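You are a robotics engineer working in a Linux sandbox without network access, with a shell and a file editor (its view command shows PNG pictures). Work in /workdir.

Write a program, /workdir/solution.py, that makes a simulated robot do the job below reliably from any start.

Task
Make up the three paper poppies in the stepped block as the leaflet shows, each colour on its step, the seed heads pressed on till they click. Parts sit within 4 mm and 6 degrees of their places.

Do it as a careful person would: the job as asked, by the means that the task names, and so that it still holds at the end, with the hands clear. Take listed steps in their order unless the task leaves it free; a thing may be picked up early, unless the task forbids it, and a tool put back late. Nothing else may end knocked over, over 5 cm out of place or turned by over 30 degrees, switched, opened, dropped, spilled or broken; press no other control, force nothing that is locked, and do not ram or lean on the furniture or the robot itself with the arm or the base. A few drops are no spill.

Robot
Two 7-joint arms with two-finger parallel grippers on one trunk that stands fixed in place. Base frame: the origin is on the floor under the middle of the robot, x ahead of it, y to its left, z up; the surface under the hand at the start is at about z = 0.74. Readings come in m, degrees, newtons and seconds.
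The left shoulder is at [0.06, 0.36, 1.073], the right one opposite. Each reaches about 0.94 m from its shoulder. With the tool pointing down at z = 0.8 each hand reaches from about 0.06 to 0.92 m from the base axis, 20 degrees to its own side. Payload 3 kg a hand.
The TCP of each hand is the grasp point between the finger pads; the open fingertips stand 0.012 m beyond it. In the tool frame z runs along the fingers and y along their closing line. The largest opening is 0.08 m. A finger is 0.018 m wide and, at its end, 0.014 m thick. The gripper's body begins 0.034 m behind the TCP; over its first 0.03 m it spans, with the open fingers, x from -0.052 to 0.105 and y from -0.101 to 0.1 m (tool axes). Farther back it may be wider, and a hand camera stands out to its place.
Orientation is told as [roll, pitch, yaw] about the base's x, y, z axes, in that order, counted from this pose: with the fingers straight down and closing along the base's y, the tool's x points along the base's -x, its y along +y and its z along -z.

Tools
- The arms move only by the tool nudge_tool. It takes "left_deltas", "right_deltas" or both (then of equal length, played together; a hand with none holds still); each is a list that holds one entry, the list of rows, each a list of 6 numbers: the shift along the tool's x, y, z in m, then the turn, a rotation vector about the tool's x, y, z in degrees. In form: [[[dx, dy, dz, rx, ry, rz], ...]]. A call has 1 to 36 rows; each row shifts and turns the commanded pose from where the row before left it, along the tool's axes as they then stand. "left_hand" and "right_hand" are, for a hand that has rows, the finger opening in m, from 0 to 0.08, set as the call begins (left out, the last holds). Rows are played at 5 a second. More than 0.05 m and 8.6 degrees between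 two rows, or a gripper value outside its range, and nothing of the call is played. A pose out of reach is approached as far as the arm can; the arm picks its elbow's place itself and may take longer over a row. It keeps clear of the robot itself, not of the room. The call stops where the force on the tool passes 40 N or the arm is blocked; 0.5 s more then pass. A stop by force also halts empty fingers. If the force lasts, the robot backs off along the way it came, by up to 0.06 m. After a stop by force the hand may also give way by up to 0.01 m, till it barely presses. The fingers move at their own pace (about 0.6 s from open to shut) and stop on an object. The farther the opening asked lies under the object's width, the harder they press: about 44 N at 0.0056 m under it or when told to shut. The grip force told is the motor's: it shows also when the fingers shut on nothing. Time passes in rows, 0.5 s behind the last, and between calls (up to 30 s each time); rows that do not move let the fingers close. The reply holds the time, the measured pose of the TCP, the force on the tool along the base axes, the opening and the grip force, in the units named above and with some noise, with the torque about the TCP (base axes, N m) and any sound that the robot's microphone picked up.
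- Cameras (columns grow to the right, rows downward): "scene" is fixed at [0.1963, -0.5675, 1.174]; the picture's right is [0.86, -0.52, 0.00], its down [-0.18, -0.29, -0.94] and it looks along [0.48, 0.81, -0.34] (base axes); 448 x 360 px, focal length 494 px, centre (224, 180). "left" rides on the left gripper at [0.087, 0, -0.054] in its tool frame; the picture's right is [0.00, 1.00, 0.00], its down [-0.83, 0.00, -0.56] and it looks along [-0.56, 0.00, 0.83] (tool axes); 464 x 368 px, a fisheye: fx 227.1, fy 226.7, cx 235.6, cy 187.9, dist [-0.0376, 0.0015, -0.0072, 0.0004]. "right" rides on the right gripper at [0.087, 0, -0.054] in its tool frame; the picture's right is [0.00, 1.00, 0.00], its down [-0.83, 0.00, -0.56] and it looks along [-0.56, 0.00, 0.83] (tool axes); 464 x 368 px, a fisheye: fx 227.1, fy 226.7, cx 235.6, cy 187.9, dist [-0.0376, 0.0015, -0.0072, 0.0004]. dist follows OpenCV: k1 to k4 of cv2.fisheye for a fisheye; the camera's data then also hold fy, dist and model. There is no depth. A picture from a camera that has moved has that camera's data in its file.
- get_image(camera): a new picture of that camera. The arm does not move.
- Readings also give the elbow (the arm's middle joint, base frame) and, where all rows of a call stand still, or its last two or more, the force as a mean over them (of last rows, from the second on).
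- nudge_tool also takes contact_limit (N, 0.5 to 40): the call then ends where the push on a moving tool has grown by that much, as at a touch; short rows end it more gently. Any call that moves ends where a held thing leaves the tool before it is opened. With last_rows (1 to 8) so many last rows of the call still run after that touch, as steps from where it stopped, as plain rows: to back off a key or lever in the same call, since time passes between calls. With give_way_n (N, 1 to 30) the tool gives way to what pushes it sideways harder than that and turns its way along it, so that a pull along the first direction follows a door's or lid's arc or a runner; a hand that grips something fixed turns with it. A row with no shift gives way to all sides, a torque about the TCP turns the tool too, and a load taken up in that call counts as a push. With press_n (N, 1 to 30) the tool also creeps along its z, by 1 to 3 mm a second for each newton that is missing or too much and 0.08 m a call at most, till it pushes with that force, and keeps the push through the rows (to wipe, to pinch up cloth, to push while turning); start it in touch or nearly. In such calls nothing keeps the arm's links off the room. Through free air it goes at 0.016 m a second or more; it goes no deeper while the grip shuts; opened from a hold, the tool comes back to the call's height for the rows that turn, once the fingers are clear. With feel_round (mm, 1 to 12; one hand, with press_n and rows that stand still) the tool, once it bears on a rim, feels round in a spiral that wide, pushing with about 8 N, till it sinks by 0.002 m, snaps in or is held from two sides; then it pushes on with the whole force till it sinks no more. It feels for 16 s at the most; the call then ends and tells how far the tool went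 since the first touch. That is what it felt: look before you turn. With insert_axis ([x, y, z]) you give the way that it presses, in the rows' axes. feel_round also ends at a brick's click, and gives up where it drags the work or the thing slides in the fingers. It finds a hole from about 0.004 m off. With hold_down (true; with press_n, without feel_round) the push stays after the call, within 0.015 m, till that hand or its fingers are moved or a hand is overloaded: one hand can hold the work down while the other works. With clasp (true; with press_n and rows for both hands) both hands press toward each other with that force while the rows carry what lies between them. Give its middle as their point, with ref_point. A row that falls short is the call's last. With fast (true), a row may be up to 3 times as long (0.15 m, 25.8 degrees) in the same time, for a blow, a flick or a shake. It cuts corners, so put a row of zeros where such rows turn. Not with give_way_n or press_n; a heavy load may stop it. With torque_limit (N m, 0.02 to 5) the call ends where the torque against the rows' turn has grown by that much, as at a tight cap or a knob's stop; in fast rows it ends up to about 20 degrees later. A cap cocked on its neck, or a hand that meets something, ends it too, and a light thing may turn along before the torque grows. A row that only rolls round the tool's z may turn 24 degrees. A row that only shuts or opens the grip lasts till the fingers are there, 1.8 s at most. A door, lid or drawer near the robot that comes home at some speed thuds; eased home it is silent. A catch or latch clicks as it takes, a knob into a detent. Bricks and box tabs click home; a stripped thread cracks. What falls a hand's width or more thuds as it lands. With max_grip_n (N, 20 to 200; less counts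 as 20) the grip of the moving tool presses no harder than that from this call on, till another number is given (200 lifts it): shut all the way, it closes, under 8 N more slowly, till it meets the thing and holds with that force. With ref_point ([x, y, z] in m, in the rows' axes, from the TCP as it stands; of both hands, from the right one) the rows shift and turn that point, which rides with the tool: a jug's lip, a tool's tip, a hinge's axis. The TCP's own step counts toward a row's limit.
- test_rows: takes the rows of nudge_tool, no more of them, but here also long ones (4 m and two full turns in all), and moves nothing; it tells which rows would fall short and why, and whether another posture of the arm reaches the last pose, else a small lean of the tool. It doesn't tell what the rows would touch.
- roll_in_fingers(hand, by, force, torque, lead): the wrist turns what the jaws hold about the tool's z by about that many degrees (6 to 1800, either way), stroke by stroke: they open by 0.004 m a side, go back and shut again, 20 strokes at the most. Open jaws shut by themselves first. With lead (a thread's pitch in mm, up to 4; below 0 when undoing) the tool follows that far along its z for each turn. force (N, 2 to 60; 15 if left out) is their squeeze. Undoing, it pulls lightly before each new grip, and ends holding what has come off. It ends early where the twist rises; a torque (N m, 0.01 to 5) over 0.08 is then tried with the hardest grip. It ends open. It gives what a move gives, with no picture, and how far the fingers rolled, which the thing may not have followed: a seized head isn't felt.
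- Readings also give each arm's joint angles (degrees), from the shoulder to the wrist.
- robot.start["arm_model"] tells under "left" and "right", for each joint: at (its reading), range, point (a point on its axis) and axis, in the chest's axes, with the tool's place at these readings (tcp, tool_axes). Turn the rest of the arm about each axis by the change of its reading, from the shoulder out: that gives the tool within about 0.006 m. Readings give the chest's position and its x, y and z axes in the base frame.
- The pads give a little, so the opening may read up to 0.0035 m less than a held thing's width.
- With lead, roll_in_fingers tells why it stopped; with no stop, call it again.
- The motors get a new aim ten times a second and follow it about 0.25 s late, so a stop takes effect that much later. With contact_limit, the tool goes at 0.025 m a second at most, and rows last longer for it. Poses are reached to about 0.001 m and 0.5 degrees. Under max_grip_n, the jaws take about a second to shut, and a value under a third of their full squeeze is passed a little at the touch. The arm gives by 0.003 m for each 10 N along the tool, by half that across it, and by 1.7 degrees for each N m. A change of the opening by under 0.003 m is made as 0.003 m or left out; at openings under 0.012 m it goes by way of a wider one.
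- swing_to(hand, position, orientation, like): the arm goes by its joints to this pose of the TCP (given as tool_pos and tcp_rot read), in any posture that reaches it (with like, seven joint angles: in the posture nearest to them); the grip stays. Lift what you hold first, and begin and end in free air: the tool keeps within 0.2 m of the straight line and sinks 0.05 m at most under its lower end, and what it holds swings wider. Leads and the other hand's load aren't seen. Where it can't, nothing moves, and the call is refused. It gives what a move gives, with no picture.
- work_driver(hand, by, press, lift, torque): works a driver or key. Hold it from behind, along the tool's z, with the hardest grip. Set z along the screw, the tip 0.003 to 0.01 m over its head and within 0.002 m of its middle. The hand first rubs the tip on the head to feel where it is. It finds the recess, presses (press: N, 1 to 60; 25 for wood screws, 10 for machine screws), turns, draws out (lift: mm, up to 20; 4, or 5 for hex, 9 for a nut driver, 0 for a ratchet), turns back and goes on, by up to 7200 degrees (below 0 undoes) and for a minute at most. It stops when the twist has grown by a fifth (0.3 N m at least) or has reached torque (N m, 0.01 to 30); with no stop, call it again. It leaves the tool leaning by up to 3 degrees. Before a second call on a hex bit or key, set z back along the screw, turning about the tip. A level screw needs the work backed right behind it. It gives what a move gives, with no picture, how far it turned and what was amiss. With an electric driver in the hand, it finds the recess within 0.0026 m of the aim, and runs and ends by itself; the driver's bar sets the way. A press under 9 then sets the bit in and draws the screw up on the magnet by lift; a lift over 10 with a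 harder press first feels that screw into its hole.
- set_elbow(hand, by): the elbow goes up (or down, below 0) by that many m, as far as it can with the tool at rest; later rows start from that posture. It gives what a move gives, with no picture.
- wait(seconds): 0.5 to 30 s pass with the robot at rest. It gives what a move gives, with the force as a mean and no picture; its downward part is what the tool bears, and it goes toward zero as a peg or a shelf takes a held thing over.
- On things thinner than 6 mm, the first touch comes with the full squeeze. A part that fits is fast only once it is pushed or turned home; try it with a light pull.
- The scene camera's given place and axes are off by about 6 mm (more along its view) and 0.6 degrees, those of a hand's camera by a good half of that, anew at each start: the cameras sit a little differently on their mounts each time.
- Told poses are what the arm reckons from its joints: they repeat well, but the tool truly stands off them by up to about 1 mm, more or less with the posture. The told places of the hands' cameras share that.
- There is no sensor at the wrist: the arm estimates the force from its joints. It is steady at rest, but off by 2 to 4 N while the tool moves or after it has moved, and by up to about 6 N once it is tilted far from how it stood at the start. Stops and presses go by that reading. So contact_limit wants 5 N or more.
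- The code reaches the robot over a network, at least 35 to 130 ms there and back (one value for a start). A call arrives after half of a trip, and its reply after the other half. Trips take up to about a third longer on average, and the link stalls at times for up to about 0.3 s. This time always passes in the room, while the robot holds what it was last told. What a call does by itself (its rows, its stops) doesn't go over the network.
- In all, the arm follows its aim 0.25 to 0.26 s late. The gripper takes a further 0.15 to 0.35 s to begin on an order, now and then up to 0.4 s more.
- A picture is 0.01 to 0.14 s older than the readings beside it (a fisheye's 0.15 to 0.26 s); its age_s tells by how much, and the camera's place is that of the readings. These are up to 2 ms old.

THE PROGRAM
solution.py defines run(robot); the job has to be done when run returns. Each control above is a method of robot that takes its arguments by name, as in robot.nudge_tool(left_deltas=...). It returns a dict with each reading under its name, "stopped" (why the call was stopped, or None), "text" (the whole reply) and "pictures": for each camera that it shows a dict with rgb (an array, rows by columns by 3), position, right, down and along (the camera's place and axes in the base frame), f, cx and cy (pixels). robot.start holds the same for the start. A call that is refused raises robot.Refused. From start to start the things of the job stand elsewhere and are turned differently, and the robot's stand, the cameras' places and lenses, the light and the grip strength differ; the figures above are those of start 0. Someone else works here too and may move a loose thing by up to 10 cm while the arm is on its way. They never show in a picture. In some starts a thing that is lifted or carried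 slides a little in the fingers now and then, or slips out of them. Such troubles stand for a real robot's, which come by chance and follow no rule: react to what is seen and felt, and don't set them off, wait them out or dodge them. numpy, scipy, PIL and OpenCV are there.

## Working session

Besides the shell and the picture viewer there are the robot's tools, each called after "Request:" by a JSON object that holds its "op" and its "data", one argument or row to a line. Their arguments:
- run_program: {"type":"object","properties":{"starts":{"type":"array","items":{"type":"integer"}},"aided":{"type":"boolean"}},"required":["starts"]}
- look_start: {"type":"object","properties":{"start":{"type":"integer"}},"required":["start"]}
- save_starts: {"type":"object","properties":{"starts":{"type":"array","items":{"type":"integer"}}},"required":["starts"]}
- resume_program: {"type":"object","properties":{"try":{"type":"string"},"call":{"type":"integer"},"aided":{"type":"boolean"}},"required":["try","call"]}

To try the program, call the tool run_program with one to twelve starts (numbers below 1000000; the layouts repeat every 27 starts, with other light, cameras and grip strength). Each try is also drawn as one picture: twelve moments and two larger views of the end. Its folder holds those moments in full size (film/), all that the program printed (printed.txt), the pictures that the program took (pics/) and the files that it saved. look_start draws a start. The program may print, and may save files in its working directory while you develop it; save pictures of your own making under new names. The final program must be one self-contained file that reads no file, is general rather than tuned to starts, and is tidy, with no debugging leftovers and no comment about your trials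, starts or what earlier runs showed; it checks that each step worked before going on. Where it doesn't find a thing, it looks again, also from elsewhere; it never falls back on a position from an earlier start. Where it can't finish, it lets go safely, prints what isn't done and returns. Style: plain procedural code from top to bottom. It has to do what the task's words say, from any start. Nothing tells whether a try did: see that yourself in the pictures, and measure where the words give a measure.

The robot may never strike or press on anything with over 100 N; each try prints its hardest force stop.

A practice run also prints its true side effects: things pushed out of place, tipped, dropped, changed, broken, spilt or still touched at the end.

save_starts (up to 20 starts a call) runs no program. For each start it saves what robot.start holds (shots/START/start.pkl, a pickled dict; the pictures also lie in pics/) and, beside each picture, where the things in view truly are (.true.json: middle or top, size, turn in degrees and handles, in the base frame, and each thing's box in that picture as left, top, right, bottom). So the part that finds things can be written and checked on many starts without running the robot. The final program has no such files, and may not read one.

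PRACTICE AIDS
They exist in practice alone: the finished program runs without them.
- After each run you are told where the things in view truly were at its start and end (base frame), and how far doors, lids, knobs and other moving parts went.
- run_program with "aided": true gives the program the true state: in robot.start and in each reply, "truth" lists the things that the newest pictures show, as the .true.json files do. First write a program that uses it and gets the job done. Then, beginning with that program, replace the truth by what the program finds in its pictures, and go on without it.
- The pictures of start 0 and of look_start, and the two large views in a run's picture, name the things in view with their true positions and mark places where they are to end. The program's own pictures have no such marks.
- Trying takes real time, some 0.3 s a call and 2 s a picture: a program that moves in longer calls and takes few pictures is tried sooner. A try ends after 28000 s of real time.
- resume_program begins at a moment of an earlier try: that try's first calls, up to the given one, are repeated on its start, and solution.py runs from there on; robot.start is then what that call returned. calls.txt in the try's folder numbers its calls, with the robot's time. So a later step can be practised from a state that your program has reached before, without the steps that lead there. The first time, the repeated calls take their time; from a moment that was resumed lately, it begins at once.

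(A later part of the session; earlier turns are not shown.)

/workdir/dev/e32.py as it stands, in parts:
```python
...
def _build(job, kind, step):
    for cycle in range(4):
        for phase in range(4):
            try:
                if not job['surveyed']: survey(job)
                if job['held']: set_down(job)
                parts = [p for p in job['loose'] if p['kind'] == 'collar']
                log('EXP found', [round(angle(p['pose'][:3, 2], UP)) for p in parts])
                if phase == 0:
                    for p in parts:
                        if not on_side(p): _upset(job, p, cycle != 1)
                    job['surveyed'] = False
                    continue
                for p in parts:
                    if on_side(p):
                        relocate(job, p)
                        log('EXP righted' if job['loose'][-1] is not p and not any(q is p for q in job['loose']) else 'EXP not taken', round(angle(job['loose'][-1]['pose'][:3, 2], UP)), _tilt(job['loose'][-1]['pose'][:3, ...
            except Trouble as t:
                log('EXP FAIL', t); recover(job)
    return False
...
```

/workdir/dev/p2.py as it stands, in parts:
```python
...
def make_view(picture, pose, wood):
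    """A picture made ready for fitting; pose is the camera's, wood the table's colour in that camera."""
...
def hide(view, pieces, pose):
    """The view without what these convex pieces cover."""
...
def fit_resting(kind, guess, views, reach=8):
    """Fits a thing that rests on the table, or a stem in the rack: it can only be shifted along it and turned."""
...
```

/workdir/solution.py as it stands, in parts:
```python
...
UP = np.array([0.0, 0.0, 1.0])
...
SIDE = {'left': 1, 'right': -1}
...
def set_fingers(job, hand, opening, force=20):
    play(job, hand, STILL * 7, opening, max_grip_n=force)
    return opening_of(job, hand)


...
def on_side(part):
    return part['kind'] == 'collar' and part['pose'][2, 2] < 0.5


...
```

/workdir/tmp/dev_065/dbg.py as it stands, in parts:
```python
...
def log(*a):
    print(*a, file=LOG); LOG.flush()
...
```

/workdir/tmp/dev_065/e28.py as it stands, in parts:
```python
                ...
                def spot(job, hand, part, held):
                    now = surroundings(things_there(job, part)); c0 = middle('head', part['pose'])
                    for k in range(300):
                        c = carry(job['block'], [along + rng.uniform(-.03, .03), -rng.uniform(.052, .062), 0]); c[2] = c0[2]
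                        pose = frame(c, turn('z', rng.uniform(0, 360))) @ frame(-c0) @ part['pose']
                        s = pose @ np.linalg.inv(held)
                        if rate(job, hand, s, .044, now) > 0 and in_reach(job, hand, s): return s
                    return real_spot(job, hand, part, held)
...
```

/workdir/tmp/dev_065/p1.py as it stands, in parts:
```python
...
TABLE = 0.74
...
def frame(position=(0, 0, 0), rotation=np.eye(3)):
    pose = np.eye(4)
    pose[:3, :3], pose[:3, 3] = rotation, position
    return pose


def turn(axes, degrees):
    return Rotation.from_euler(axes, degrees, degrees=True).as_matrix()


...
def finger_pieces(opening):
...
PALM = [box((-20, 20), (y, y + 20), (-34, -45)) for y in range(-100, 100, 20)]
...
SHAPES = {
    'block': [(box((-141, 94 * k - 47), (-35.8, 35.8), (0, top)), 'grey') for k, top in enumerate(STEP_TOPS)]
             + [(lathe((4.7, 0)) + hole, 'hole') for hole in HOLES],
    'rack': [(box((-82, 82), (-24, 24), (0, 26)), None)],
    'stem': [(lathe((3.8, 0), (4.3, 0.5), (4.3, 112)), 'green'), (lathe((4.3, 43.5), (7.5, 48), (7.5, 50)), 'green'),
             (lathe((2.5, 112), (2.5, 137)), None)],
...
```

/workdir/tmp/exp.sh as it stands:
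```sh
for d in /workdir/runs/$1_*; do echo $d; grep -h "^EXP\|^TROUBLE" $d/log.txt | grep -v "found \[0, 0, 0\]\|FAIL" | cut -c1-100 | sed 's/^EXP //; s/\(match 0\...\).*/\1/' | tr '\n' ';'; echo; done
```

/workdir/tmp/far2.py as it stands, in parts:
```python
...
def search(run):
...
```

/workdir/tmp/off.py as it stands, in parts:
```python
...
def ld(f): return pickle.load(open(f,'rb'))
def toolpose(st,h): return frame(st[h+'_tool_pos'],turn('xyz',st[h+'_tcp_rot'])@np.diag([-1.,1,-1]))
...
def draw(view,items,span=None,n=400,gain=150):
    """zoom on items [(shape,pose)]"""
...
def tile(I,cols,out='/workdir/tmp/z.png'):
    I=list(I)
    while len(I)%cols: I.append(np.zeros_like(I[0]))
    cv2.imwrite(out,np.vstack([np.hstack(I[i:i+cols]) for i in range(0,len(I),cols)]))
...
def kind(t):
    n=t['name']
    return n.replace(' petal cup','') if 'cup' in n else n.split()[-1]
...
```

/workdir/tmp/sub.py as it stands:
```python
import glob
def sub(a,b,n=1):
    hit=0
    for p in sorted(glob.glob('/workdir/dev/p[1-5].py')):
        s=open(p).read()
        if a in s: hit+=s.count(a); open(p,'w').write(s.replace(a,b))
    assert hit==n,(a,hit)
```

```bash
cd /workdir; cat tmp/lg.sh; f=runs/067_start200/log.txt; n=$(grep -n "something is in the way" $f | head -1 | cut -d: -f1); sed -n "$((n-16)),$((n))p" $f | cut -c1-210; echo ...; grep -B9 "TROUBLE the collar is not where it was match 0.34" $f | cut -c1-200; echo; grep -B1 "not taken" runs/067_start203/log.txt | cut -c1-150 | grep -v "^--\|not taken"; grep -B3 "out of reach" $f | grep -v EXP | cut -c1-200 | head -9
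```

```text
#!/bin/sh
# lg.sh run start from_pic to_pic [all]
awk -v a=$3 -v b=$4 '/^  pic/{n=$2; next} n>=a && n<=b {print "p" n, $0}' /workdir/runs/$(printf %03d $1)_start$2/log.txt | if [ -z "$5" ]; then grep -v '     t='; else cat; fi | sed 's/  */ /g; s/the force on the tool changed by as much as was asked.*/TOUCH/' | cut -c1-${W:-165}
    t=373 l n=7 set_fingers [367.6 338.5 772.7] [-0.3, 59.1, -82.3] F [1.4, -1.8, 3.2] op 0.0251  
    t=374 l n=4 move [368.  338.7 817.1] [-0.3, 59.1, -82.3] F [0.9, -0.9, -1.0] op 0.0251  
  pic 38 left
  close collar v1 m0.95 moved [-0.7  0.4 -0.1] est-true [-0.7  0.4  3.9] tilt 0.0/0 yaw -171/-172.0
EXP righted 0 (0, 0)
TAKE collar at [463.2 265.9 753.8] build=False (array([0., 0., 1.]),) [(3.0, 'r', -214, 17), (2.4, 'r', -214, 22), (0.4, 'l', -34, 22)]
    t=380 l n=24 move [ 399.2  649.4 1050.3] [-0.1, -0.1, 0.0] F [-2.0, -0.3, 1.3] op 0.0251  
    t=387 r n=23 move [ 485.   251.2 1029.6] [-0.2, -17.0, 146.4] F [-0.7, 3.6, -2.6] op 0.025  
    t=390 r n=9 move [485.2 251.3 796. ] [0.0, -17.0, 146.4] F [0.6, 1.8, -1.5] op 0.025  
  pic 39 right
  close collar v1 m0.49 moved [0.5 1.3 0.3] est-true [-0.3  0.2 -0.4] tilt 103.0/105 yaw 56/56.0
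    t=391 r n=2 move [486.3 252.  789.6] [0.0, -17.0, 146.3] F [0.4, 2.7, -1.9] op 0.025  
    t=393 r n=10 feel_to [486.8 251.9 772.4] [-0.1, -17.1, 146.0] F [1.9, 3.8, -1.6] op 0.025 stopped in row 7 (right hand): the force on the tool changed by as much as was asked; the commanded pose now l 
    t=394 r n=2 feel_to [486.8 252.  773.6] [-0.1, -17.0, 146.0] F [1.4, 3.8, -2.8] op 0.025  
    t=396 r n=6 feel_to [486.9 252.1 772.7] [-0.1, -17.1, 146.0] F [2.0, 3.8, -1.6] op 0.025 stopped in row 3 (right hand): the force on the tool changed by as much as was asked; the commanded pose now l 
  feel short [ 0.9 -0.2 16.2]
TROUBLE something is in the way at the collar match 0.49099099099099097
...
    t=478 r n=9 move [485.2 251.1 795.6] [0.1, -16.9, 146.3] F [0.4, 3.3, -1.0] op 0.025  
  pic 51 right
  close collar v1 m0.52 moved [0.5 1.3 0.1] est-true [ 0.6  0.4 -0.5] tilt 103.0/105 yaw 56/56.0
    t=480 r n=2 move [486.  252.3 790.4] [0.1, -16.9, 145.8] F [1.3, 2.8, -1.2] op 0.025  
    t=482 r n=10 feel_to [485.7 253.2 771.8] [0.2, -16.9, 145.8] F [0.6, 3.3, -3.8] op 0.025 stopped in row 8 (right hand): the force on the tool changed by as much as was asked; the commanded pose no
    t=483 r n=2 feel_to [486.8 252.4 773.5] [0.1, -16.9, 145.8] F [0.9, 4.6, -3.2] op 0.025  
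    t=485 r n=6 feel_to [485.6 252.1 756.6] [-0.3, -17.1, 145.7] F [0.1, 3.0, -0.8] op 0.025  
  feel short [-0.3 -0.2  0.1]
  pic 52 right
TROUBLE the collar is not where it was match 0.3416666666666667

TAKE collar at [628.8  61.1 748.3] build=False (array([-0.7, -0.1,  1. ]),) []
TAKE collar at [628.8  61.1 748.3] build=False (array([-0.7, -0.1,  1. ]),) []
TAKE collar at [628.8  61.1 748.3] build=False (array([-0.7, -0.1,  1. ]),) []
TAKE collar at [628.7  61.1 748.5] build=False (array([-0.7, -0.1,  1. ]),) []
TAKE collar at [628.7  61.1 748.5] build=False (array([-0.7, -0.1,  1. ]),) []
TAKE collar at [628.7  61.1 748.5] build=False (array([-0.7, -0.1,  1. ]),) []
TAKE collar at [629.   62.  748.5] build=False (array([-0.7, -0.1,  1. ]),) []
TAKE collar at [629.   62.  748.5] build=False (array([-0.7, -0.1,  1. ]),) []
TAKE collar at [629.   62.  748.5] build=False (array([-0.7, -0.1,  1. ]),) []
    t=172 l n=7 set_fingers [539.6 240.6 768.1] [0.0, 44.9, 164.0] F [-0.3, -1.0, 2.8] op 0.0172  
    t=174 l n=5 move [539.2 240.4 807. ] [0.0, 44.9, 164.0] F [-1.5, 1.2, -0.3] op 0.0172  
    t=186 l n=44 move [ 421.9  282.2 1029.5] [-0.6, -57.8, -1.2] F [-0.7, 0.0, 1.9] op 0.0172  
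    t=188 l n=8 move [422.  282.2 960.4] [-0.6, -57.8, -1.2] F [-0.4, -0.9, 3.6] op 0.0172  ["left hand out of reach, approached as far as the arm can: row 3 (row 3: the arm would meet the robot's bod
TROUBLE the left hand did not get there: out of reach match 0.8009478672985783
--
    t=761 l n=7 set_fingers [367.8 340.6 768.2] [-0.1, 44.9, -84.3] F [-2.7, -1.3, 6.8] op 0.0172  
    t=762 l n=5 move [367.5 341.5 807.1] [-0.1, 44.9, -84.2] F [0.3, 1.0, -1.9] op 0.0172  
    t=769 l n=29 move [ 567.   530.5 1028.7] [-0.3, -58.1, -7.6] F [-3.7, -0.7, 1.5] op 0.0172  
```

```bash
cd /workdir/tmp; python3 - <<'EOF'
from sub import sub
sub("for tilt in (76, 103) for yaw","for tilt in (76, 105) for yaw")
EOF
cat > lie5.py <<'EOF'
from off import *
dd='/workdir/runs/067_start200'; I=[]
for n in (39,51,52,53):
    d=ld(f'{dd}/p{n:03d}.pkl');h=d['hand'];T=toolpose(d['state'],h);J=d['job']
    v=hide(make_view(d['pic'],T@J['mount'][h],J['wood'][h]),finger_pieces(d['state'][h+'_opening'])+PALM,T)
    t=[t for t in d['truth'] if kind(t)=='collar' and t['tilt']>95 and t['tilt']<120]
    if not t: continue
    t=t[0]
    for tilt in (105,):
        g=frame([*t['centre'][:2],TABLE+.0113],turn('xz',[tilt,t['yaw']]))@frame([0,0,-.011])
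        p,m=fit_resting('collar',g,[v],12);print(n,t,m)
        I.append(draw(v,[(SHAPES['collar'],p)],n=400,span=None))
tile(I[:3],3)
EOF
python3 lie5.py | cut -c1-260
```

```text
39 {'name': 'leaf collar', 'centre': [0.473, 0.261, 0.752], 'size': [0.088, 0.024, 0.021], 'yaw': 56.0, 'tilt': 105, 'foot_top_z': [0.738, 0.767]} 0.5339366515837104
51 {'name': 'leaf collar', 'centre': [0.472, 0.261, 0.752], 'size': [0.088, 0.024, 0.021], 'yaw': 56.0, 'tilt': 105, 'foot_top_z': [0.738, 0.767]} 0.5746606334841629
```

View /workdir/tmp/z.png

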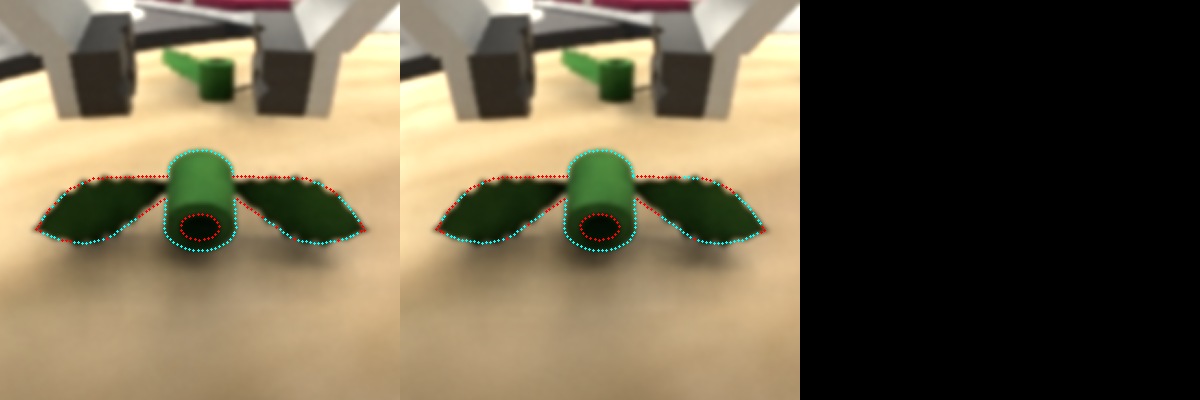

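```bash
cd /workdir/tmp; python3 - <<'EOF'
from sub import sub
sub("""    \"\"\"Moves a part to a free spot. Where no hand can come down on it, one comes in slantwise, toward the block.\"\"\"
""", """    \"\"\"Moves a part to a free spot.

    The hand comes in slantwise past a lying collar's leaves, and toward the block where it cannot come straight down.
    \"\"\"
""")
sub("""    if not rated:
        across =""", """    if on_side(part):
        way = UP + part['pose'][:3, 2] * [0.5, 0.5, 0]
    elif not rated:
        across =""")
EOF
cd ..; cat > dev/e33.py <<'EOF'


# experiment: goes on from 065_start1030, call 238
_build = build
def build(job, kind, step):
    if not job['mount']:
        job['built'] = [['stem'], ['stem', 'collar'], ['stem', 'collar']]
        for hand in SIDE: set_fingers(job, hand, 0.08)
    return kind in job['built'][step] or _build(job, kind, step)
EOF
cat dev/p[1-5].py dev/e33.py dev/dbg.py > solution.py; python3 -m py_compile solution.py && rm -rf __pycache__
```

```text
(no output)
```

Request:
{"op": "resume_program", "data": {
  "try": "065_start1030",
  "call": 238,
  "aided": true
}}

```text
start 1030: the program ran to its end; ended at 1082 s after 431 calls; force stops 0; side effects: none; picture: runs/068_start1030/film.png
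truly, at the start (base frame, m): stepped block middle [0.692, 0.354, 0.767], turned 74.0 degrees; poppy stem middle [0.829, 0.204, 0.814], turned -91.0 degrees; leaf collar middle [0.525, 0.429, 0.751], turned -37.0 degrees; large orange petal cup middle [0.682, 0.132, 0.754], turned -102.0 degrees; small orange petal cup middle [0.834, 0.44, 0.753], turned -56.0 degrees; poppy stem middle [0.828, 0.152, 0.814], turned -91.0 degrees; leaf collar middle [0.428, 0.121, 0.751], turned 40.0 degrees; large yellow petal cup middle [0.654, 0.57, 0.754], turned -9.0 degrees; small yellow petal cup middle [0.502, 0.291, 0.753], turned 30.0 degrees; poppy stem middle [0.827, 0.1, 0.814], turned -91.0 degrees; leaf collar middle [0.577, 0.014, 0.751], turned 50.0 degrees; large pink petal cup middle [0.796, 0.573, 0.754], turned 129.0 degrees; small pink petal cup middle [0.835, 0.282, 0.753], turned -145.0 degrees; seed head middle [0.586, 0.11, 0.749], turned -177.0 degrees; seed head middle [0.863, 0.009, 0.749], turned 49.0 degrees; seed head middle [0.77, 0.005, 0.749], turned -109.0 degrees
truly, at the end (base frame, m): stepped block middle [0.692, 0.354, 0.767], turned 74.0 degrees; poppy stem middle [0.718, 0.445, 0.814], turned -32.0 degrees; leaf collar middle [0.718, 0.445, 0.807], turned -86.0 degrees; large orange petal cup middle [0.667, 0.264, 0.896], turned -71.0 degrees; small orange petal cup middle [0.666, 0.265, 0.903], turned -69.0 degrees; poppy stem middle [0.692, 0.354, 0.826], turned -63.0 degrees; leaf collar middle [0.666, 0.264, 0.831], turned -72.0 degrees; large yellow petal cup middle [0.692, 0.354, 0.884], turned 3.0 degrees; small yellow petal cup middle [0.692, 0.355, 0.891], turned 21.0 degrees; poppy stem middle [0.667, 0.264, 0.838], turned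 -99.0 degrees; leaf collar middle [0.692, 0.354, 0.819], turned -159.0 degrees; large pink petal cup middle [0.717, 0.445, 0.872], turned 3.0 degrees; small pink petal cup middle [0.717, 0.445, 0.879], turned -160.0 degrees; seed head middle [0.667, 0.264, 0.914], turned -62.0 degrees; seed head middle [0.718, 0.445, 0.89], turned -23.0 degrees; seed head middle [0.692, 0.354, 0.902], turned -65.0 degrees
The three poppies are made up.
cpu 18 pics 88 calls 316
```

```bash
cd /workdir; f=runs/068_start1030/log.txt; grep -v "^  pic" $f | awk '/^TAKE/{k++} k>=1 && k<=2' | sed 's/  */ /g' | cut -c1-170 | head -34
```

```text
TAKE collar at [406.1 195.7 754.1] build=False (array([ 0.3, -0.4, 1. ]),) [(3.4, 'r', -231, 22), (3.0, 'r', -231, 17), (1.4, 'l', -51, 22)]
 t=485 r n=21 move [ 434. 160.3 1029.9] [-0.2, -21.9, 129.4] F [0.8, 1.1, -2.9] op 0.0246 
 t=488 r n=9 move [435.2 159.1 796.6] [0.0, -21.9, 129.5] F [2.3, -0.9, -2.2] op 0.0246 
 close collar v1 m0.52 moved [2.6 1.3 0.4] est-true [ 0.5 -0.1 -0.3] tilt 105.0/105 yaw 40/40.0
 t=489 r n=2 move [436.1 164.1 790.7] [0.0, -21.9, 130.0] F [1.5, -1.1, -1.3] op 0.0246 
 t=492 r n=11 feel_to [425.8 176.5 756.3] [0.0, -21.9, 130.0] F [4.8, -0.3, -1.1] op 0.0246 
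 feel short [ 0.1 -0.1 -0.2]
 close collar v2 m0.49 moved [ 0.7 -0.8 0.6] est-true [ 1.2 -0.9 0.3] tilt 105.0/105 yaw 40/40.0
 t=493 r n=2 move [426.2 175.3 756.3] [0.0, -21.9, 130.0] F [4.5, -0.4, -1.1] op 0.0246 
 t=496 r n=7 set_fingers [426.1 175.3 756.3] [0.0, -21.9, 130.0] F [4.7, -0.4, -1.1] op 0.017 
 t=497 r n=6 move [438.4 159.9 795.9] [0.0, -21.9, 130.0] F [1.6, 0.2, -1.0] op 0.017 
DOWN collar
 t=505 r n=29 move [ 394.1 -235.3 1029.4] [1.0, 59.9, 40.8] F [6.3, -2.0, -0.5] op 0.017 
 t=507 r n=9 move [ 392.9 -234.5 802.2] [1.1, 60.2, 40.9] F [4.6, -2.2, -2.9] op 0.017 
 t=510 r n=9 feel_to [ 392.9 -234.5 774. ] [0.5, 60.3, 40.1] F [2.3, -3.5, -3.2] op 0.017 
 feel short [-0. -0. -0.2]
 t=512 r n=7 set_fingers [ 392.8 -234.4 774. ] [0.5, 60.3, 40.1] F [2.1, -3.6, -3.3] op 0.025 
 t=513 r n=4 move [ 392.4 -234.5 817.5] [0.4, 60.1, 40.1] F [5.2, -2.5, -1.6] op 0.025 
 close collar v1 m0.83 moved [ 1.2 1.9 -6.5] est-true [0.5 0.7 0. ] tilt 0.0/0 yaw -49/-50.0
TAKE collar at [ 396.5 -231.3 740. ] build=True () [(3.9, 'l', -64, 0), (3.9, 'l', -49, 0), (3.9, 'l', -34, 0)]
 t=518 r n=19 move [ 418.3 -500.2 1050.6] [-0.1, -0.2, 0.0] F [4.7, -0.8, -0.1] op 0.025 
 t=527 l n=22 move [ 395.9 -231.3 1029.6] [-0.1, 0.0, -64.2] F [-1.6, -0.6, -0.3] op 0.025 
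 t=529 l n=9 move [ 396.2 -231. 798. ] [-0.1, 0.0, -64.1] F [0.3, 0.2, 1.2] op 0.025 
 close collar v1 m0.94 moved [-0.5 0.8 -0.2] est-true [-0.1 1.5 -0.1] tilt 0.0/0 yaw -51/-50.0
 t=531 l n=2 move [ 395.7 -230. 793.3] [-0.1, -0.1, -65.6] F [0.8, -1.4, 0.1] op 0.025 
 t=533 l n=10 feel_to [ 395.7 -230.5 758.5] [-0.1, -0.1, -65.6] F [-1.0, 1.0, 2.6] op 0.025 
 feel short [-0.2 0. -0.4]
 close collar v2 m0.86 moved [ 0.2 -0.4 0.5] est-true [0.1 1.1 0.4] tilt 0.0/0 yaw -50/-50.0
 t=534 l n=2 move [ 395.9 -230.6 759.7] [-0.1, -0.1, -65.6] F [1.6, 1.3, 2.9] op 0.025 
 t=537 l n=7 set_fingers [ 395.9 -230.5 759.6] [-0.1, -0.1, -65.6] F [1.7, 1.2, 2.9] op 0.0157 
 t=539 l n=6 move [ 396.1 -230.2 799.2] [-0.1, -0.1, -65.6] F [-0.4, 0.2, -0.3] op 0.0157 
PUT collar 0 call 44
 t=544 l n=20 move [ 641. 264. 1031.4] [0.1, 0.2, -86.2] F [-0.5, 0.2, 0.5] op 0.0157 
 t=545 l n=4 move [640.4 263.9 952.9] [0.1, 0.3, -86.2] F [-1.0, -0.3, 1.5] op 0.0157 
```

```bash
cd /workdir; sed -i 's/cycle != 1)/cycle == 3)/' dev/e32.py; cat dev/p[1-5].py dev/e32.py dev/dbg.py > solution.py; python3 -m py_compile solution.py && rm -rf __pycache__
```

```text
(no output)
```

Request:
{"op": "run_program", "data": {
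  "starts": [204,205,206,207],
  "aided": true
}}

```text
start 204: the program ran to its end; ended at 1603 s after 781 calls; force stops 0; side effects: none; picture: runs/069_start204/film.png
truly, at the start (base frame, m): stepped block middle [0.405, 0.386, 0.767], turned -89.0 degrees; poppy stem middle [0.814, 0.233, 0.814], turned -91.0 degrees; leaf collar middle [0.548, 0.38, 0.751], turned -73.0 degrees; large orange petal cup middle [0.546, 0.257, 0.754], turned 27.0 degrees; small orange petal cup middle [0.665, 0.527, 0.753], turned 117.0 degrees; poppy stem middle [0.813, 0.181, 0.814], turned -91.0 degrees; leaf collar middle [0.687, 0.216, 0.751], turned 17.0 degrees; large yellow petal cup middle [0.555, 0.585, 0.754], turned -8.0 degrees; small yellow petal cup middle [0.782, 0.002, 0.753], turned 11.0 degrees; poppy stem middle [0.811, 0.129, 0.814], turned -91.0 degrees; leaf collar middle [0.682, 0.008, 0.751], turned -84.0 degrees; large pink petal cup middle [0.79, 0.569, 0.754], turned 2.0 degrees; small pink petal cup middle [0.751, 0.469, 0.753], turned -7.0 degrees; seed head middle [0.754, 0.105, 0.749], turned -71.0 degrees; seed head middle [0.739, 0.338, 0.749], turned -68.0 degrees; seed head middle [0.654, 0.394, 0.749], turned -153.0 degrees
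truly, at the end (base frame, m): stepped block middle [0.405, 0.386, 0.767], turned -89.0 degrees; poppy stem middle [0.814, 0.233, 0.814], turned -91.0 degrees; leaf collar middle [0.482, 0.024, 0.751], turned 127.0 degrees; large orange petal cup middle [0.546, 0.257, 0.754], turned 27.0 degrees; small orange petal cup middle [0.665, 0.527, 0.753], turned 117.0 degrees; poppy stem middle [0.813, 0.181, 0.814], turned -91.0 degrees; leaf collar middle [0.367, 0.676, 0.751], turned 87.0 degrees; large yellow petal cup middle [0.555, 0.585, 0.754], turned -8.0 degrees; small yellow petal cup middle [0.782, 0.002, 0.753], turned 11.0 degrees; poppy stem middle [0.811, 0.129, 0.814], turned -91.0 degrees; leaf collar middle [0.301, -0.197, 0.751], turned 71.0 degrees; large pink petal cup middle [0.79, 0.569, 0.754], turned 2.0 degrees; small pink petal cup middle [0.751, 0.469, 0.753], turned -7.0 degrees; seed head middle [0.754, 0.105, 0.749], turned -71.0 degrees; seed head middle [0.739, 0.338, 0.749], turned -68.0 degrees; seed head middle [0.654, 0.394, 0.749], turned -153.0 degrees
Not done: the stem of the pink flower is not on, nor what comes after it
cpu 192 pics 230 calls 428

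start 205: the program ran to its end; ended at 1125 s after 565 calls; force stops 0; side effects: none; picture: runs/069_start205/film.png
truly, at the start (base frame, m): stepped block middle [0.686, 0.208, 0.767], turned -91.0 degrees; poppy stem middle [0.814, 0.045, 0.814], turned -96.0 degrees; leaf collar middle [0.451, 0.299, 0.751], turned -72.0 degrees; large orange petal cup middle [0.685, -0.07, 0.754], turned 39.0 degrees; small orange petal cup middle [0.81, 0.433, 0.753], turned -40.0 degrees; poppy stem middle [0.808, -0.006, 0.814], turned -96.0 degrees; leaf collar middle [0.502, 0.511, 0.751], turned -88.0 degrees; large yellow petal cup middle [0.585, 0.489, 0.754], turned 10.0 degrees; small yellow petal cup middle [0.774, 0.218, 0.753], turned 172.0 degrees; poppy stem middle [0.803, -0.058, 0.814], turned -96.0 degrees; leaf collar middle [0.473, 0.215, 0.751], turned -11.0 degrees; large pink petal cup middle [0.707, 0.436, 0.754], turned -4.0 degrees; small pink petal cup middle [0.789, 0.326, 0.753], turned 177.0 degrees; seed head middle [0.55, 0.399, 0.749], turned -50.0 degrees; seed head middle [0.554, 0.218, 0.749], turned 92.0 degrees; seed head middle [0.55, 0.06, 0.749], turned -123.0 degrees
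truly, at the end (base frame, m): stepped block middle [0.686, 0.208, 0.767], turned -91.0 degrees; poppy stem middle [0.814, 0.045, 0.814], turned -96.0 degrees; leaf collar middle [0.838, 0.509, 0.751], turned 68.0 degrees; large orange petal cup middle [0.685, -0.07, 0.754], turned 39.0 degrees; small orange petal cup middle [0.81, 0.433, 0.753], turned -40.0 degrees; poppy stem middle [0.808, -0.006, 0.814], turned -96.0 degrees; leaf collar middle [0.393, 0.123, 0.751], turned -179.0 degrees; large yellow petal cup middle [0.585, 0.489, 0.754], turned 10.0 degrees; small yellow petal cup middle [0.774, 0.218, 0.753], turned 172.0 degrees; poppy stem middle [0.803, -0.058, 0.814], turned -96.0 degrees; leaf collar middle [0.397, -0.063, 0.751], turned 111.0 degrees; large pink petal cup middle [0.707, 0.436, 0.754], turned -4.0 degrees; small pink petal cup middle [0.789, 0.326, 0.753], turned 177.0 degrees; seed head middle [0.55, 0.399, 0.749], turned -50.0 degrees; seed head middle [0.554, 0.218, 0.749], turned 92.0 degrees; seed head middle [0.55, 0.06, 0.749], turned -123.0 degrees
Not done: the stem of the pink flower is not on, nor what comes after it
cpu 102 pics 139 calls 340

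start 206: the program ran to its end; ended at 1181 s after 589 calls; force stops 0; side effects: none; picture: runs/069_start206/film.png
truly, at the start (base frame, m): stepped block middle [0.683, 0.312, 0.767], turned -87.0 degrees; poppy stem middle [0.801, 0.123, 0.814], turned -89.0 degrees; leaf collar middle [0.472, 0.453, 0.751], turned 17.0 degrees; large orange petal cup middle [0.569, 0.133, 0.754], turned -6.0 degrees; small orange petal cup middle [0.795, 0.449, 0.753], turned -62.0 degrees; poppy stem middle [0.802, 0.071, 0.814], turned -89.0 degrees; leaf collar middle [0.44, 0.07, 0.751], turned -75.0 degrees; large yellow petal cup middle [0.41, 0.325, 0.754], turned -127.0 degrees; small yellow petal cup middle [0.58, 0.237, 0.753], turned 180.0 degrees; poppy stem middle [0.802, 0.019, 0.814], turned -89.0 degrees; leaf collar middle [0.711, 0.055, 0.751], turned 100.0 degrees; large pink petal cup middle [0.636, 0.525, 0.754], turned 9.0 degrees; small pink petal cup middle [0.783, 0.309, 0.753], turned 94.0 degrees; seed head middle [0.614, -0.038, 0.749], turned -99.0 degrees; seed head middle [0.642, 0.05, 0.749], turned 180.0 degrees; seed head middle [0.74, -0.081, 0.749], turned 155.0 degrees
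truly, at the end (base frame, m): stepped block middle [0.683, 0.312, 0.767], turned -87.0 degrees; poppy stem middle [0.801, 0.123, 0.814], turned -89.0 degrees; leaf collar middle [0.56, 0.424, 0.751], turned 160.0 degrees; large orange petal cup middle [0.569, 0.133, 0.754], turned -6.0 degrees; small orange petal cup middle [0.795, 0.449, 0.753], turned -62.0 degrees; poppy stem middle [0.802, 0.071, 0.814], turned -89.0 degrees; leaf collar middle [0.369, -0.164, 0.751], turned 174.0 degrees; large yellow petal cup middle [0.41, 0.325, 0.754], turned -127.0 degrees; small yellow petal cup middle [0.58, 0.237, 0.753], turned 180.0 degrees; poppy stem middle [0.802, 0.019, 0.814], turned -89.0 degrees; leaf collar middle [0.369, -0.043, 0.751], turned -180.0 degrees; large pink petal cup middle [0.636, 0.525, 0.754], turned 9.0 degrees; small pink petal cup middle [0.783, 0.309, 0.753], turned 94.0 degrees; seed head middle [0.614, -0.038, 0.749], turned -99.0 degrees; seed head middle [0.642, 0.05, 0.749], turned 180.0 degrees; seed head middle [0.74, -0.081, 0.749], turned 155.0 degrees
Not done: the stem of the pink flower is not on, nor what comes after it
cpu 110 pics 146 calls 334

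start 207: the program ran to its end; ended at 1156 s after 599 calls; force stops 1, the hardest at 40 N; side effects: none; picture: runs/069_start207/film.png
truly, at the start (base frame, m): stepped block middle [0.665, 0.25, 0.767], turned -90.0 degrees; poppy stem middle [0.713, 0.054, 0.814], turned -96.0 degrees; leaf collar middle [0.771, 0.343, 0.751], turned 116.0 degrees; large orange petal cup middle [0.516, 0.108, 0.754], turned 116.0 degrees; small orange petal cup middle [0.792, 0.455, 0.753], turned -60.0 degrees; poppy stem middle [0.707, 0.002, 0.814], turned -96.0 degrees; leaf collar middle [0.451, 0.359, 0.751], turned 48.0 degrees; large yellow petal cup middle [0.528, 0.59, 0.754], turned 85.0 degrees; small yellow petal cup middle [0.799, 0.155, 0.753], turned -136.0 degrees; poppy stem middle [0.701, -0.05, 0.814], turned -96.0 degrees; leaf collar middle [0.536, 0.478, 0.751], turned 25.0 degrees; large pink petal cup middle [0.666, 0.47, 0.754], turned -7.0 degrees; small pink petal cup middle [0.818, 0.247, 0.753], turned -87.0 degrees; seed head middle [0.574, 0.219, 0.749], turned -73.0 degrees; seed head middle [0.54, 0.293, 0.749], turned 41.0 degrees; seed head middle [0.568, 0.013, 0.749], turned -40.0 degrees
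truly, at the end (base frame, m): stepped block middle [0.665, 0.25, 0.767], turned -90.0 degrees; poppy stem middle [0.713, 0.054, 0.814], turned -96.0 degrees; leaf collar middle [0.485, 0.044, 0.751], turned 120.0 degrees; large orange petal cup middle [0.516, 0.108, 0.754], turned 116.0 degrees; small orange petal cup middle [0.792, 0.455, 0.753], turned -60.0 degrees; poppy stem middle [0.707, 0.002, 0.814], turned -96.0 degrees; leaf collar middle [0.415, -0.187, 0.751], turned 169.0 degrees; large yellow petal cup middle [0.528, 0.59, 0.754], turned 85.0 degrees; small yellow petal cup middle [0.799, 0.155, 0.753], turned -136.0 degrees; poppy stem middle [0.701, -0.05, 0.814], turned -96.0 degrees; leaf collar middle [0.576, 0.386, 0.751], turned 129.0 degrees; large pink petal cup middle [0.666, 0.47, 0.754], turned -7.0 degrees; small pink petal cup middle [0.818, 0.247, 0.753], turned -87.0 degrees; seed head middle [0.574, 0.219, 0.749], turned -73.0 degrees; seed head middle [0.54, 0.293, 0.749], turned 41.0 degrees; seed head middle [0.568, 0.013, 0.749], turned -40.0 degrees
Not done: the stem of the pink flower is not on, nor what comes after it
cpu 104 pics 145 calls 353
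```

```bash
cd /workdir; sh tmp/exp.sh 069
```

```text
/workdir/runs/069_start204
laid (76, 20);laid (76, 20);found [0, 76, 76];TROUBLE the left hand did not get there: stopped in row 7 (left hand): the held thing left the tool;;found [0, 76, 105];righted 0 (0, 0);TROUBLE the collar is not where it was match 0.17;laid (76, 20);laid (76, 18);laid (172, 36);found [76, 76, 0];TROUBLE the collar is not where it was match 0.18;found [76, 76, 0];righted 0 (0, 0);TROUBLE the right hand did not get there: stopped in row 3 (right hand): the held thing left the too;found [0, 0];found [0, 0];laid (76, 16);laid (172, 35);found [0];found [0];found [0];found [0];TROUBLE the fingers missed the collar match 0.60;found [0, 76];righted 0 (0, 0);found [0, 0];found [0, 0];
/workdir/runs/069_start205
laid (76, 25);laid (76, 17);found [0, 76, 76];righted 0 (0, 0);righted 0 (0, 1);laid (76, 17);laid (76, 20);laid (76, 18);found [76, 76, 76];TROUBLE the left hand did not get there: stopped in row 16 (left hand): the held thing left the tool;found [76, 0, 76];righted 0 (0, 0);TROUBLE the left hand did not get there: stopped in row 15 (left hand): the held thing left the tool;found [0, 76, 0];not taken 90 (0, 184);found [0, 76, 0];laid (76, 20);laid (105, 19);found [76, 76, 105];righted 0 (0, 1);not taken 0 (0, 1);righted 0 (0, 0);found [76, 0, 0];not taken 0 (0, 0);found [76, 0, 0];not taken 0 (0, 0);found [76, 0, 0];dropped (76, 38);TROUBLE the right hand did not get there: stopped in row 13 (right hand): the held thing left the to;found [0, 76, 76];righted 0 (0, 0);not taken 0 (0, 0);found [0, 76, 0];not taken 0 (0, 0);found [0, 76, 0];not taken 0 (0, 0);
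/workdir/runs/069_start206
laid (76, 15);laid (76, 24);found [0, 76, 76];righted 0 (0, 1);righted 0 (0, 0);laid (76, 17);TROUBLE the collar is not where it was match 0.0;found [0, 0, 76];righted 0 (0, 0);laid (76, 20);laid (76, 16);laid (76, 20);found [76, 76, 76];TROUBLE the fingers missed the collar match 0.62;found [76, 76, 76];TROUBLE the fingers missed the collar match 0.64;found [76, 76, 76];TROUBLE the collar is not where it was match 0.17;found [0, 76, 76];dropped (76, 34);found [76, 76, 76];TROUBLE the collar is not where it was match 0.17;found [0, 76, 76];righted 0 (0, 0);not taken 0 (0, 0);found [0, 76, 0];not taken 0 (0, 0);
/workdir/runs/069_start207
laid (76, 17);laid (76, 21);found [76, 0, 76];TROUBLE the fingers missed the collar match 0.58;found [0, 76, 76];righted 0 (0, 0);righted 0 (0, 1);laid (76, 20);laid (76, 18);laid (76, 19);found [76, 76, 76];righted 0 (0, 0);not taken 0 (0, 0);righted 0 (0, 0);found [76, 0, 0];not taken 0 (0, 0);found [76, 0, 0];not taken 0 (0, 0);found [76, 0, 0];laid (76, 19);laid (76, 17);found [76, 76, 76];righted 0 (0, 0);righted 0 (0, 0);not taken 0 (0, 0);found [76, 0, 0];not taken 0 (0, 0);found [76, 0, 0];not taken 0 (0, 0);found [76, 0, 0];dropped (76, 45);dropped (76, 37);found [76, 76, 76];TROUBLE the right hand did not get there: stopped in row 6 (right hand): the held thing left the too;found [0, 76, 76];TROUBLE the right hand did not get there: stopped in row 8 (right hand): the held thing left the too;found [0, 76, 76];not taken 90 (76, 151);righted 0 (0, 0);
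```

```bash
cd /workdir; f=runs/069_start207/log.txt; n=$(grep -n "40 N\|over the limit\|passed" $f | head -1 | cut -d: -f1); grep -n "stopped" $f | grep -v "as much as was asked\|left the tool" | cut -c1-260; echo; python3 - <<'EOF'
import glob,re
for d in sorted(glob.glob('/workdir/runs/069_*')):
    L=open(d+'/log.txt').read().splitlines()
    idx=[i for i,l in enumerate(L) if l.startswith('TAKE')]+[len(L)]
    for a,b in zip(idx,idx[1:]):
        if '0.5' not in L[a] and not re.search(r'array\(\[ ?-?0\.[1-5]|, +-?0\.[1-5], +1',L[a]): continue
        S=L[a:b]; e=[i for i,l in enumerate(S) if l.startswith(('EXP','TROUBLE'))][0]; S=S[:e+1]
        mv=[l for l in S if l.startswith('    t=')]
        gr=[l for l in mv if 'set_fingers' in l]
        cl=[re.search(r'm(\S+) .*est-true (\[.*?\]) tilt (\S+) yaw (\S+)',l).groups() for l in S if l.startswith('  close')][:2]
        sh=[re.search(r'\[(.*)\]',l)[1].split()[-1] for l in S if 'feel short' in l][:1]
        pit=re.search(r'\] \[(.*?)\]',[l for l in mv if 'feel_to' in l][0])[1].split(',')[1] if sh else '-'
        if 'not taken' in S[-1]: continue
        print(d[-3:],'p',pit,'sh',sh,'op',gr[0].split('op')[1].split()[0] if gr else '-',' '.join((cl[-1][0],' '.join(cl[-1][1].split()),cl[-1][2],cl[-1][3])) if cl else '', '|',S[-1][:30] if 'left the' not in S[-1] else 'SLIP '+' '.join(mv[-1].split('F')[0].split()[2:]))
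EOF
```

```text
185:    t=343 l n=7 set_fingers [368.5 338.7 771.3] [-0.2, 54.1, -72.9] F [0.7, -0.4, 1.6] op 0.0178 stopped in row 1 (left hand): the force on the tool passed its limit at 40 N (the readings are from after the  ['stops so far: 1, the hardest at 40 N']

204 p  45.2 sh ['1.4'] op 0.017 0.77 [0.2 0.2 0.3] 0.0/0 -85/-85.0 | EXP laid (76, 20)
204 p  -21.9 sh ['-1.'] op 0.017 0.53 [ 0. -2.4 0.1] 76.0/76 14/15.0 | SLIP n=9 move [393.3 699.5 835.7] [0.5, 54.2, -30.8]
204 p  -22.1 sh ['0.2'] op 0.017 0.51 [ 2.7 -0.6 0.4] 76.0/76 81/-100.0 | EXP righted 0 (0, 0)
204 p - sh [] op -  | TROUBLE the collar is not wher
204 p  44.8 sh ['1.1'] op 0.017 0.84 [-0.2 -0.3 0.2] 0.0/0 112/-67.0 | EXP laid (76, 20)
204 p  -22.1 sh ['0.1'] op 0.017 0.51 [ 0.9 -1.8 0.6] 76.0/76 26/-154.0 | TROUBLE the collar is not wher
204 p  -22.0 sh ['0.'] op 0.017 0.54 [1.5 0.7 0.3] 76.0/76 111/-68.0 | EXP righted 0 (0, 0)
204 p  -22.0 sh ['0.3'] op 0.0167 0.46 [ 2.9 -1.2 0.4] 76.0/76 68/68.0 | SLIP n=23 move [ 418.9 -236.9 903.2] [0.1, -21.8, 157.8]
204 p  44.9 sh ['1.7'] op 0.017 0.59 [0.7 0.8 0.7] 0.0/172 -40/139.0 | EXP laid (172, 35)
204 p  -16.9 sh ['0.1'] op 0.017 0.51 [1. 0.1 0.5] 76.0/76 92/-88.0 | EXP righted 0 (0, 0)
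205 p  -21.8 sh ['-0.2'] op 0.017 0.59 [2. 1.2 0.3] 76.0/76 110/111.0 | EXP righted 0 (0, 0)
205 p  -21.9 sh ['-0.1'] op 0.0167 0.51 [-0.2 3.4 0.6] 76.0/76 157/-23.0 | EXP righted 0 (0, 1)
205 p  45.1 sh ['0.9'] op 0.017 0.92 [-0.4 -0.3 0.4] 0.0/1 -44/-44.0 | EXP laid (76, 17)
205 p  -22.4 sh ['-0.1'] op 0.017 0.76 [-2. 0.7 0.4] 76.0/76 -122/57.0 | SLIP n=28 move [ 520.2 13.6 1030.7] [0.4, 12.2, -73.0]
205 p  -22.1 sh ['-0.2'] op 0.0167 0.58 [-1.6 2. 0.4] 76.0/76 -161/-162.0 | EXP righted 0 (0, 0)
205 p  -21.9 sh ['-0.9'] op 0.0161 0.69 [-2.2 -1.4 0.4] 76.0/76 -67/-67.0 | SLIP n=23 move [ 470.6 536.5 1029.7] [0.1, 19.3, -2.1]
205 p  -22.0 sh ['-0.3'] op 0.0167 0.64 [-1.8 1.1 0.4] 76.0/76 -132/-132.0 | EXP righted 0 (0, 1)
205 p  -21.9 sh ['-0.3'] op 0.017 0.81 [-0.5 -0.5 0.1] 105.0/105 -85/95.0 | EXP righted 0 (0, 0)
205 p  -22.1 sh ['0.'] op 0.017 0.56 [0.5 1.3 0.3] 76.0/76 136/137.0 | EXP righted 0 (0, 0)
206 p  -21.8 sh ['-0.3'] op 0.0169 0.65 [-0.1 -0.8 0.2] 76.0/76 -25/154.0 | EXP righted 0 (0, 1)
206 p  -21.9 sh ['0.4'] op 0.017 0.61 [0.9 0.7 0.2] 76.0/76 135/135.0 | EXP righted 0 (0, 0)
206 p  -16.9 sh ['0.3'] op 0.017 0.61 [ 0.6 -0.7 0.7] 76.0/76 123/-56.0 | EXP righted 0 (0, 0)
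206 p  -17.2 sh ['0.'] op 0.0107 0.62 [-0.6 -2. 0.8] 76.0/76 -22/157.0 | TROUBLE the fingers missed the
206 p  -16.9 sh ['0.6'] op 0.0 0.64 [-0.5 1.5 0.9] 76.0/76 -173/6.0 | TROUBLE the fingers missed the
206 p  21.8 sh ['0.1'] op 0.017 0.47 [-0.5 0.8 0.4] 76.0/76 177/-3.0 | TROUBLE the collar is not wher
206 p  22.1 sh ['-0.4'] op 0.017 0.45 [-0.5 -0.1 0.8] 76.0/76 -141/-141.0 | TROUBLE the collar is not wher
206 p  -21.7 sh ['-0.8'] op 0.017 0.62 [1.3 0.4 0.2] 76.0/76 91/-90.0 | EXP righted 0 (0, 0)
207 p  -21.8 sh ['0.3'] op 0.0 0.59 [-3.1 -1.8 0.8] 76.0/76 -69/111.0 | TROUBLE the fingers missed the
207 p  -22.1 sh ['-0.7'] op 0.0169 0.65 [-0. -0.7 -0.1] 76.0/76 -27/153.0 | EXP righted 0 (0, 0)
207 p  -22.0 sh ['0.4'] op 0.0169 0.49 [ 1.6 2.2 -0.1] 76.0/76 138/-42.0 | EXP righted 0 (0, 1)
207 p  -22.2 sh ['0.4'] op 0.0169 0.66 [-2. 0.6 -0.2] 76.0/76 -114/65.0 | EXP righted 0 (0, 0)
207 p  -22.2 sh ['-0.1'] op 0.0169 0.58 [ 1. 0.6 -0.2] 76.0/76 121/-59.0 | EXP righted 0 (0, 0)
207 p  -16.9 sh ['-0.1'] op 0.0169 0.68 [-0.2 0.9 -0.5] 76.0/76 177/-2.0 | EXP righted 0 (0, 0)
207 p  -21.9 sh ['-0.4'] op 0.0169 0.61 [-2.9 -1.5 0.3] 76.0/76 -82/99.0 | EXP righted 0 (0, 0)
207 p  -21.8 sh ['-0.4'] op 0.0167 0.66 [-3.1 -0.6 0.6] 76.0/76 -77/104.0 | SLIP n=6 move [444.7 32.1 797.4] [0.3, -22.4, 13.3]
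207 p  -22.0 sh ['-0.2'] op 0.0172 0.63 [-1.2 -1.1 0.5] 76.0/76 -56/124.0 | SLIP n=23 move [ 464.3 -103.7 1030.9] [-0.1, -13.3, 38.6]
207 p  -22.0 sh ['-0.4'] op 0.0172 0.62 [-1.6 -2.1 0.4] 76.0/76 -56/125.0 | EXP righted 0 (0, 0)
```

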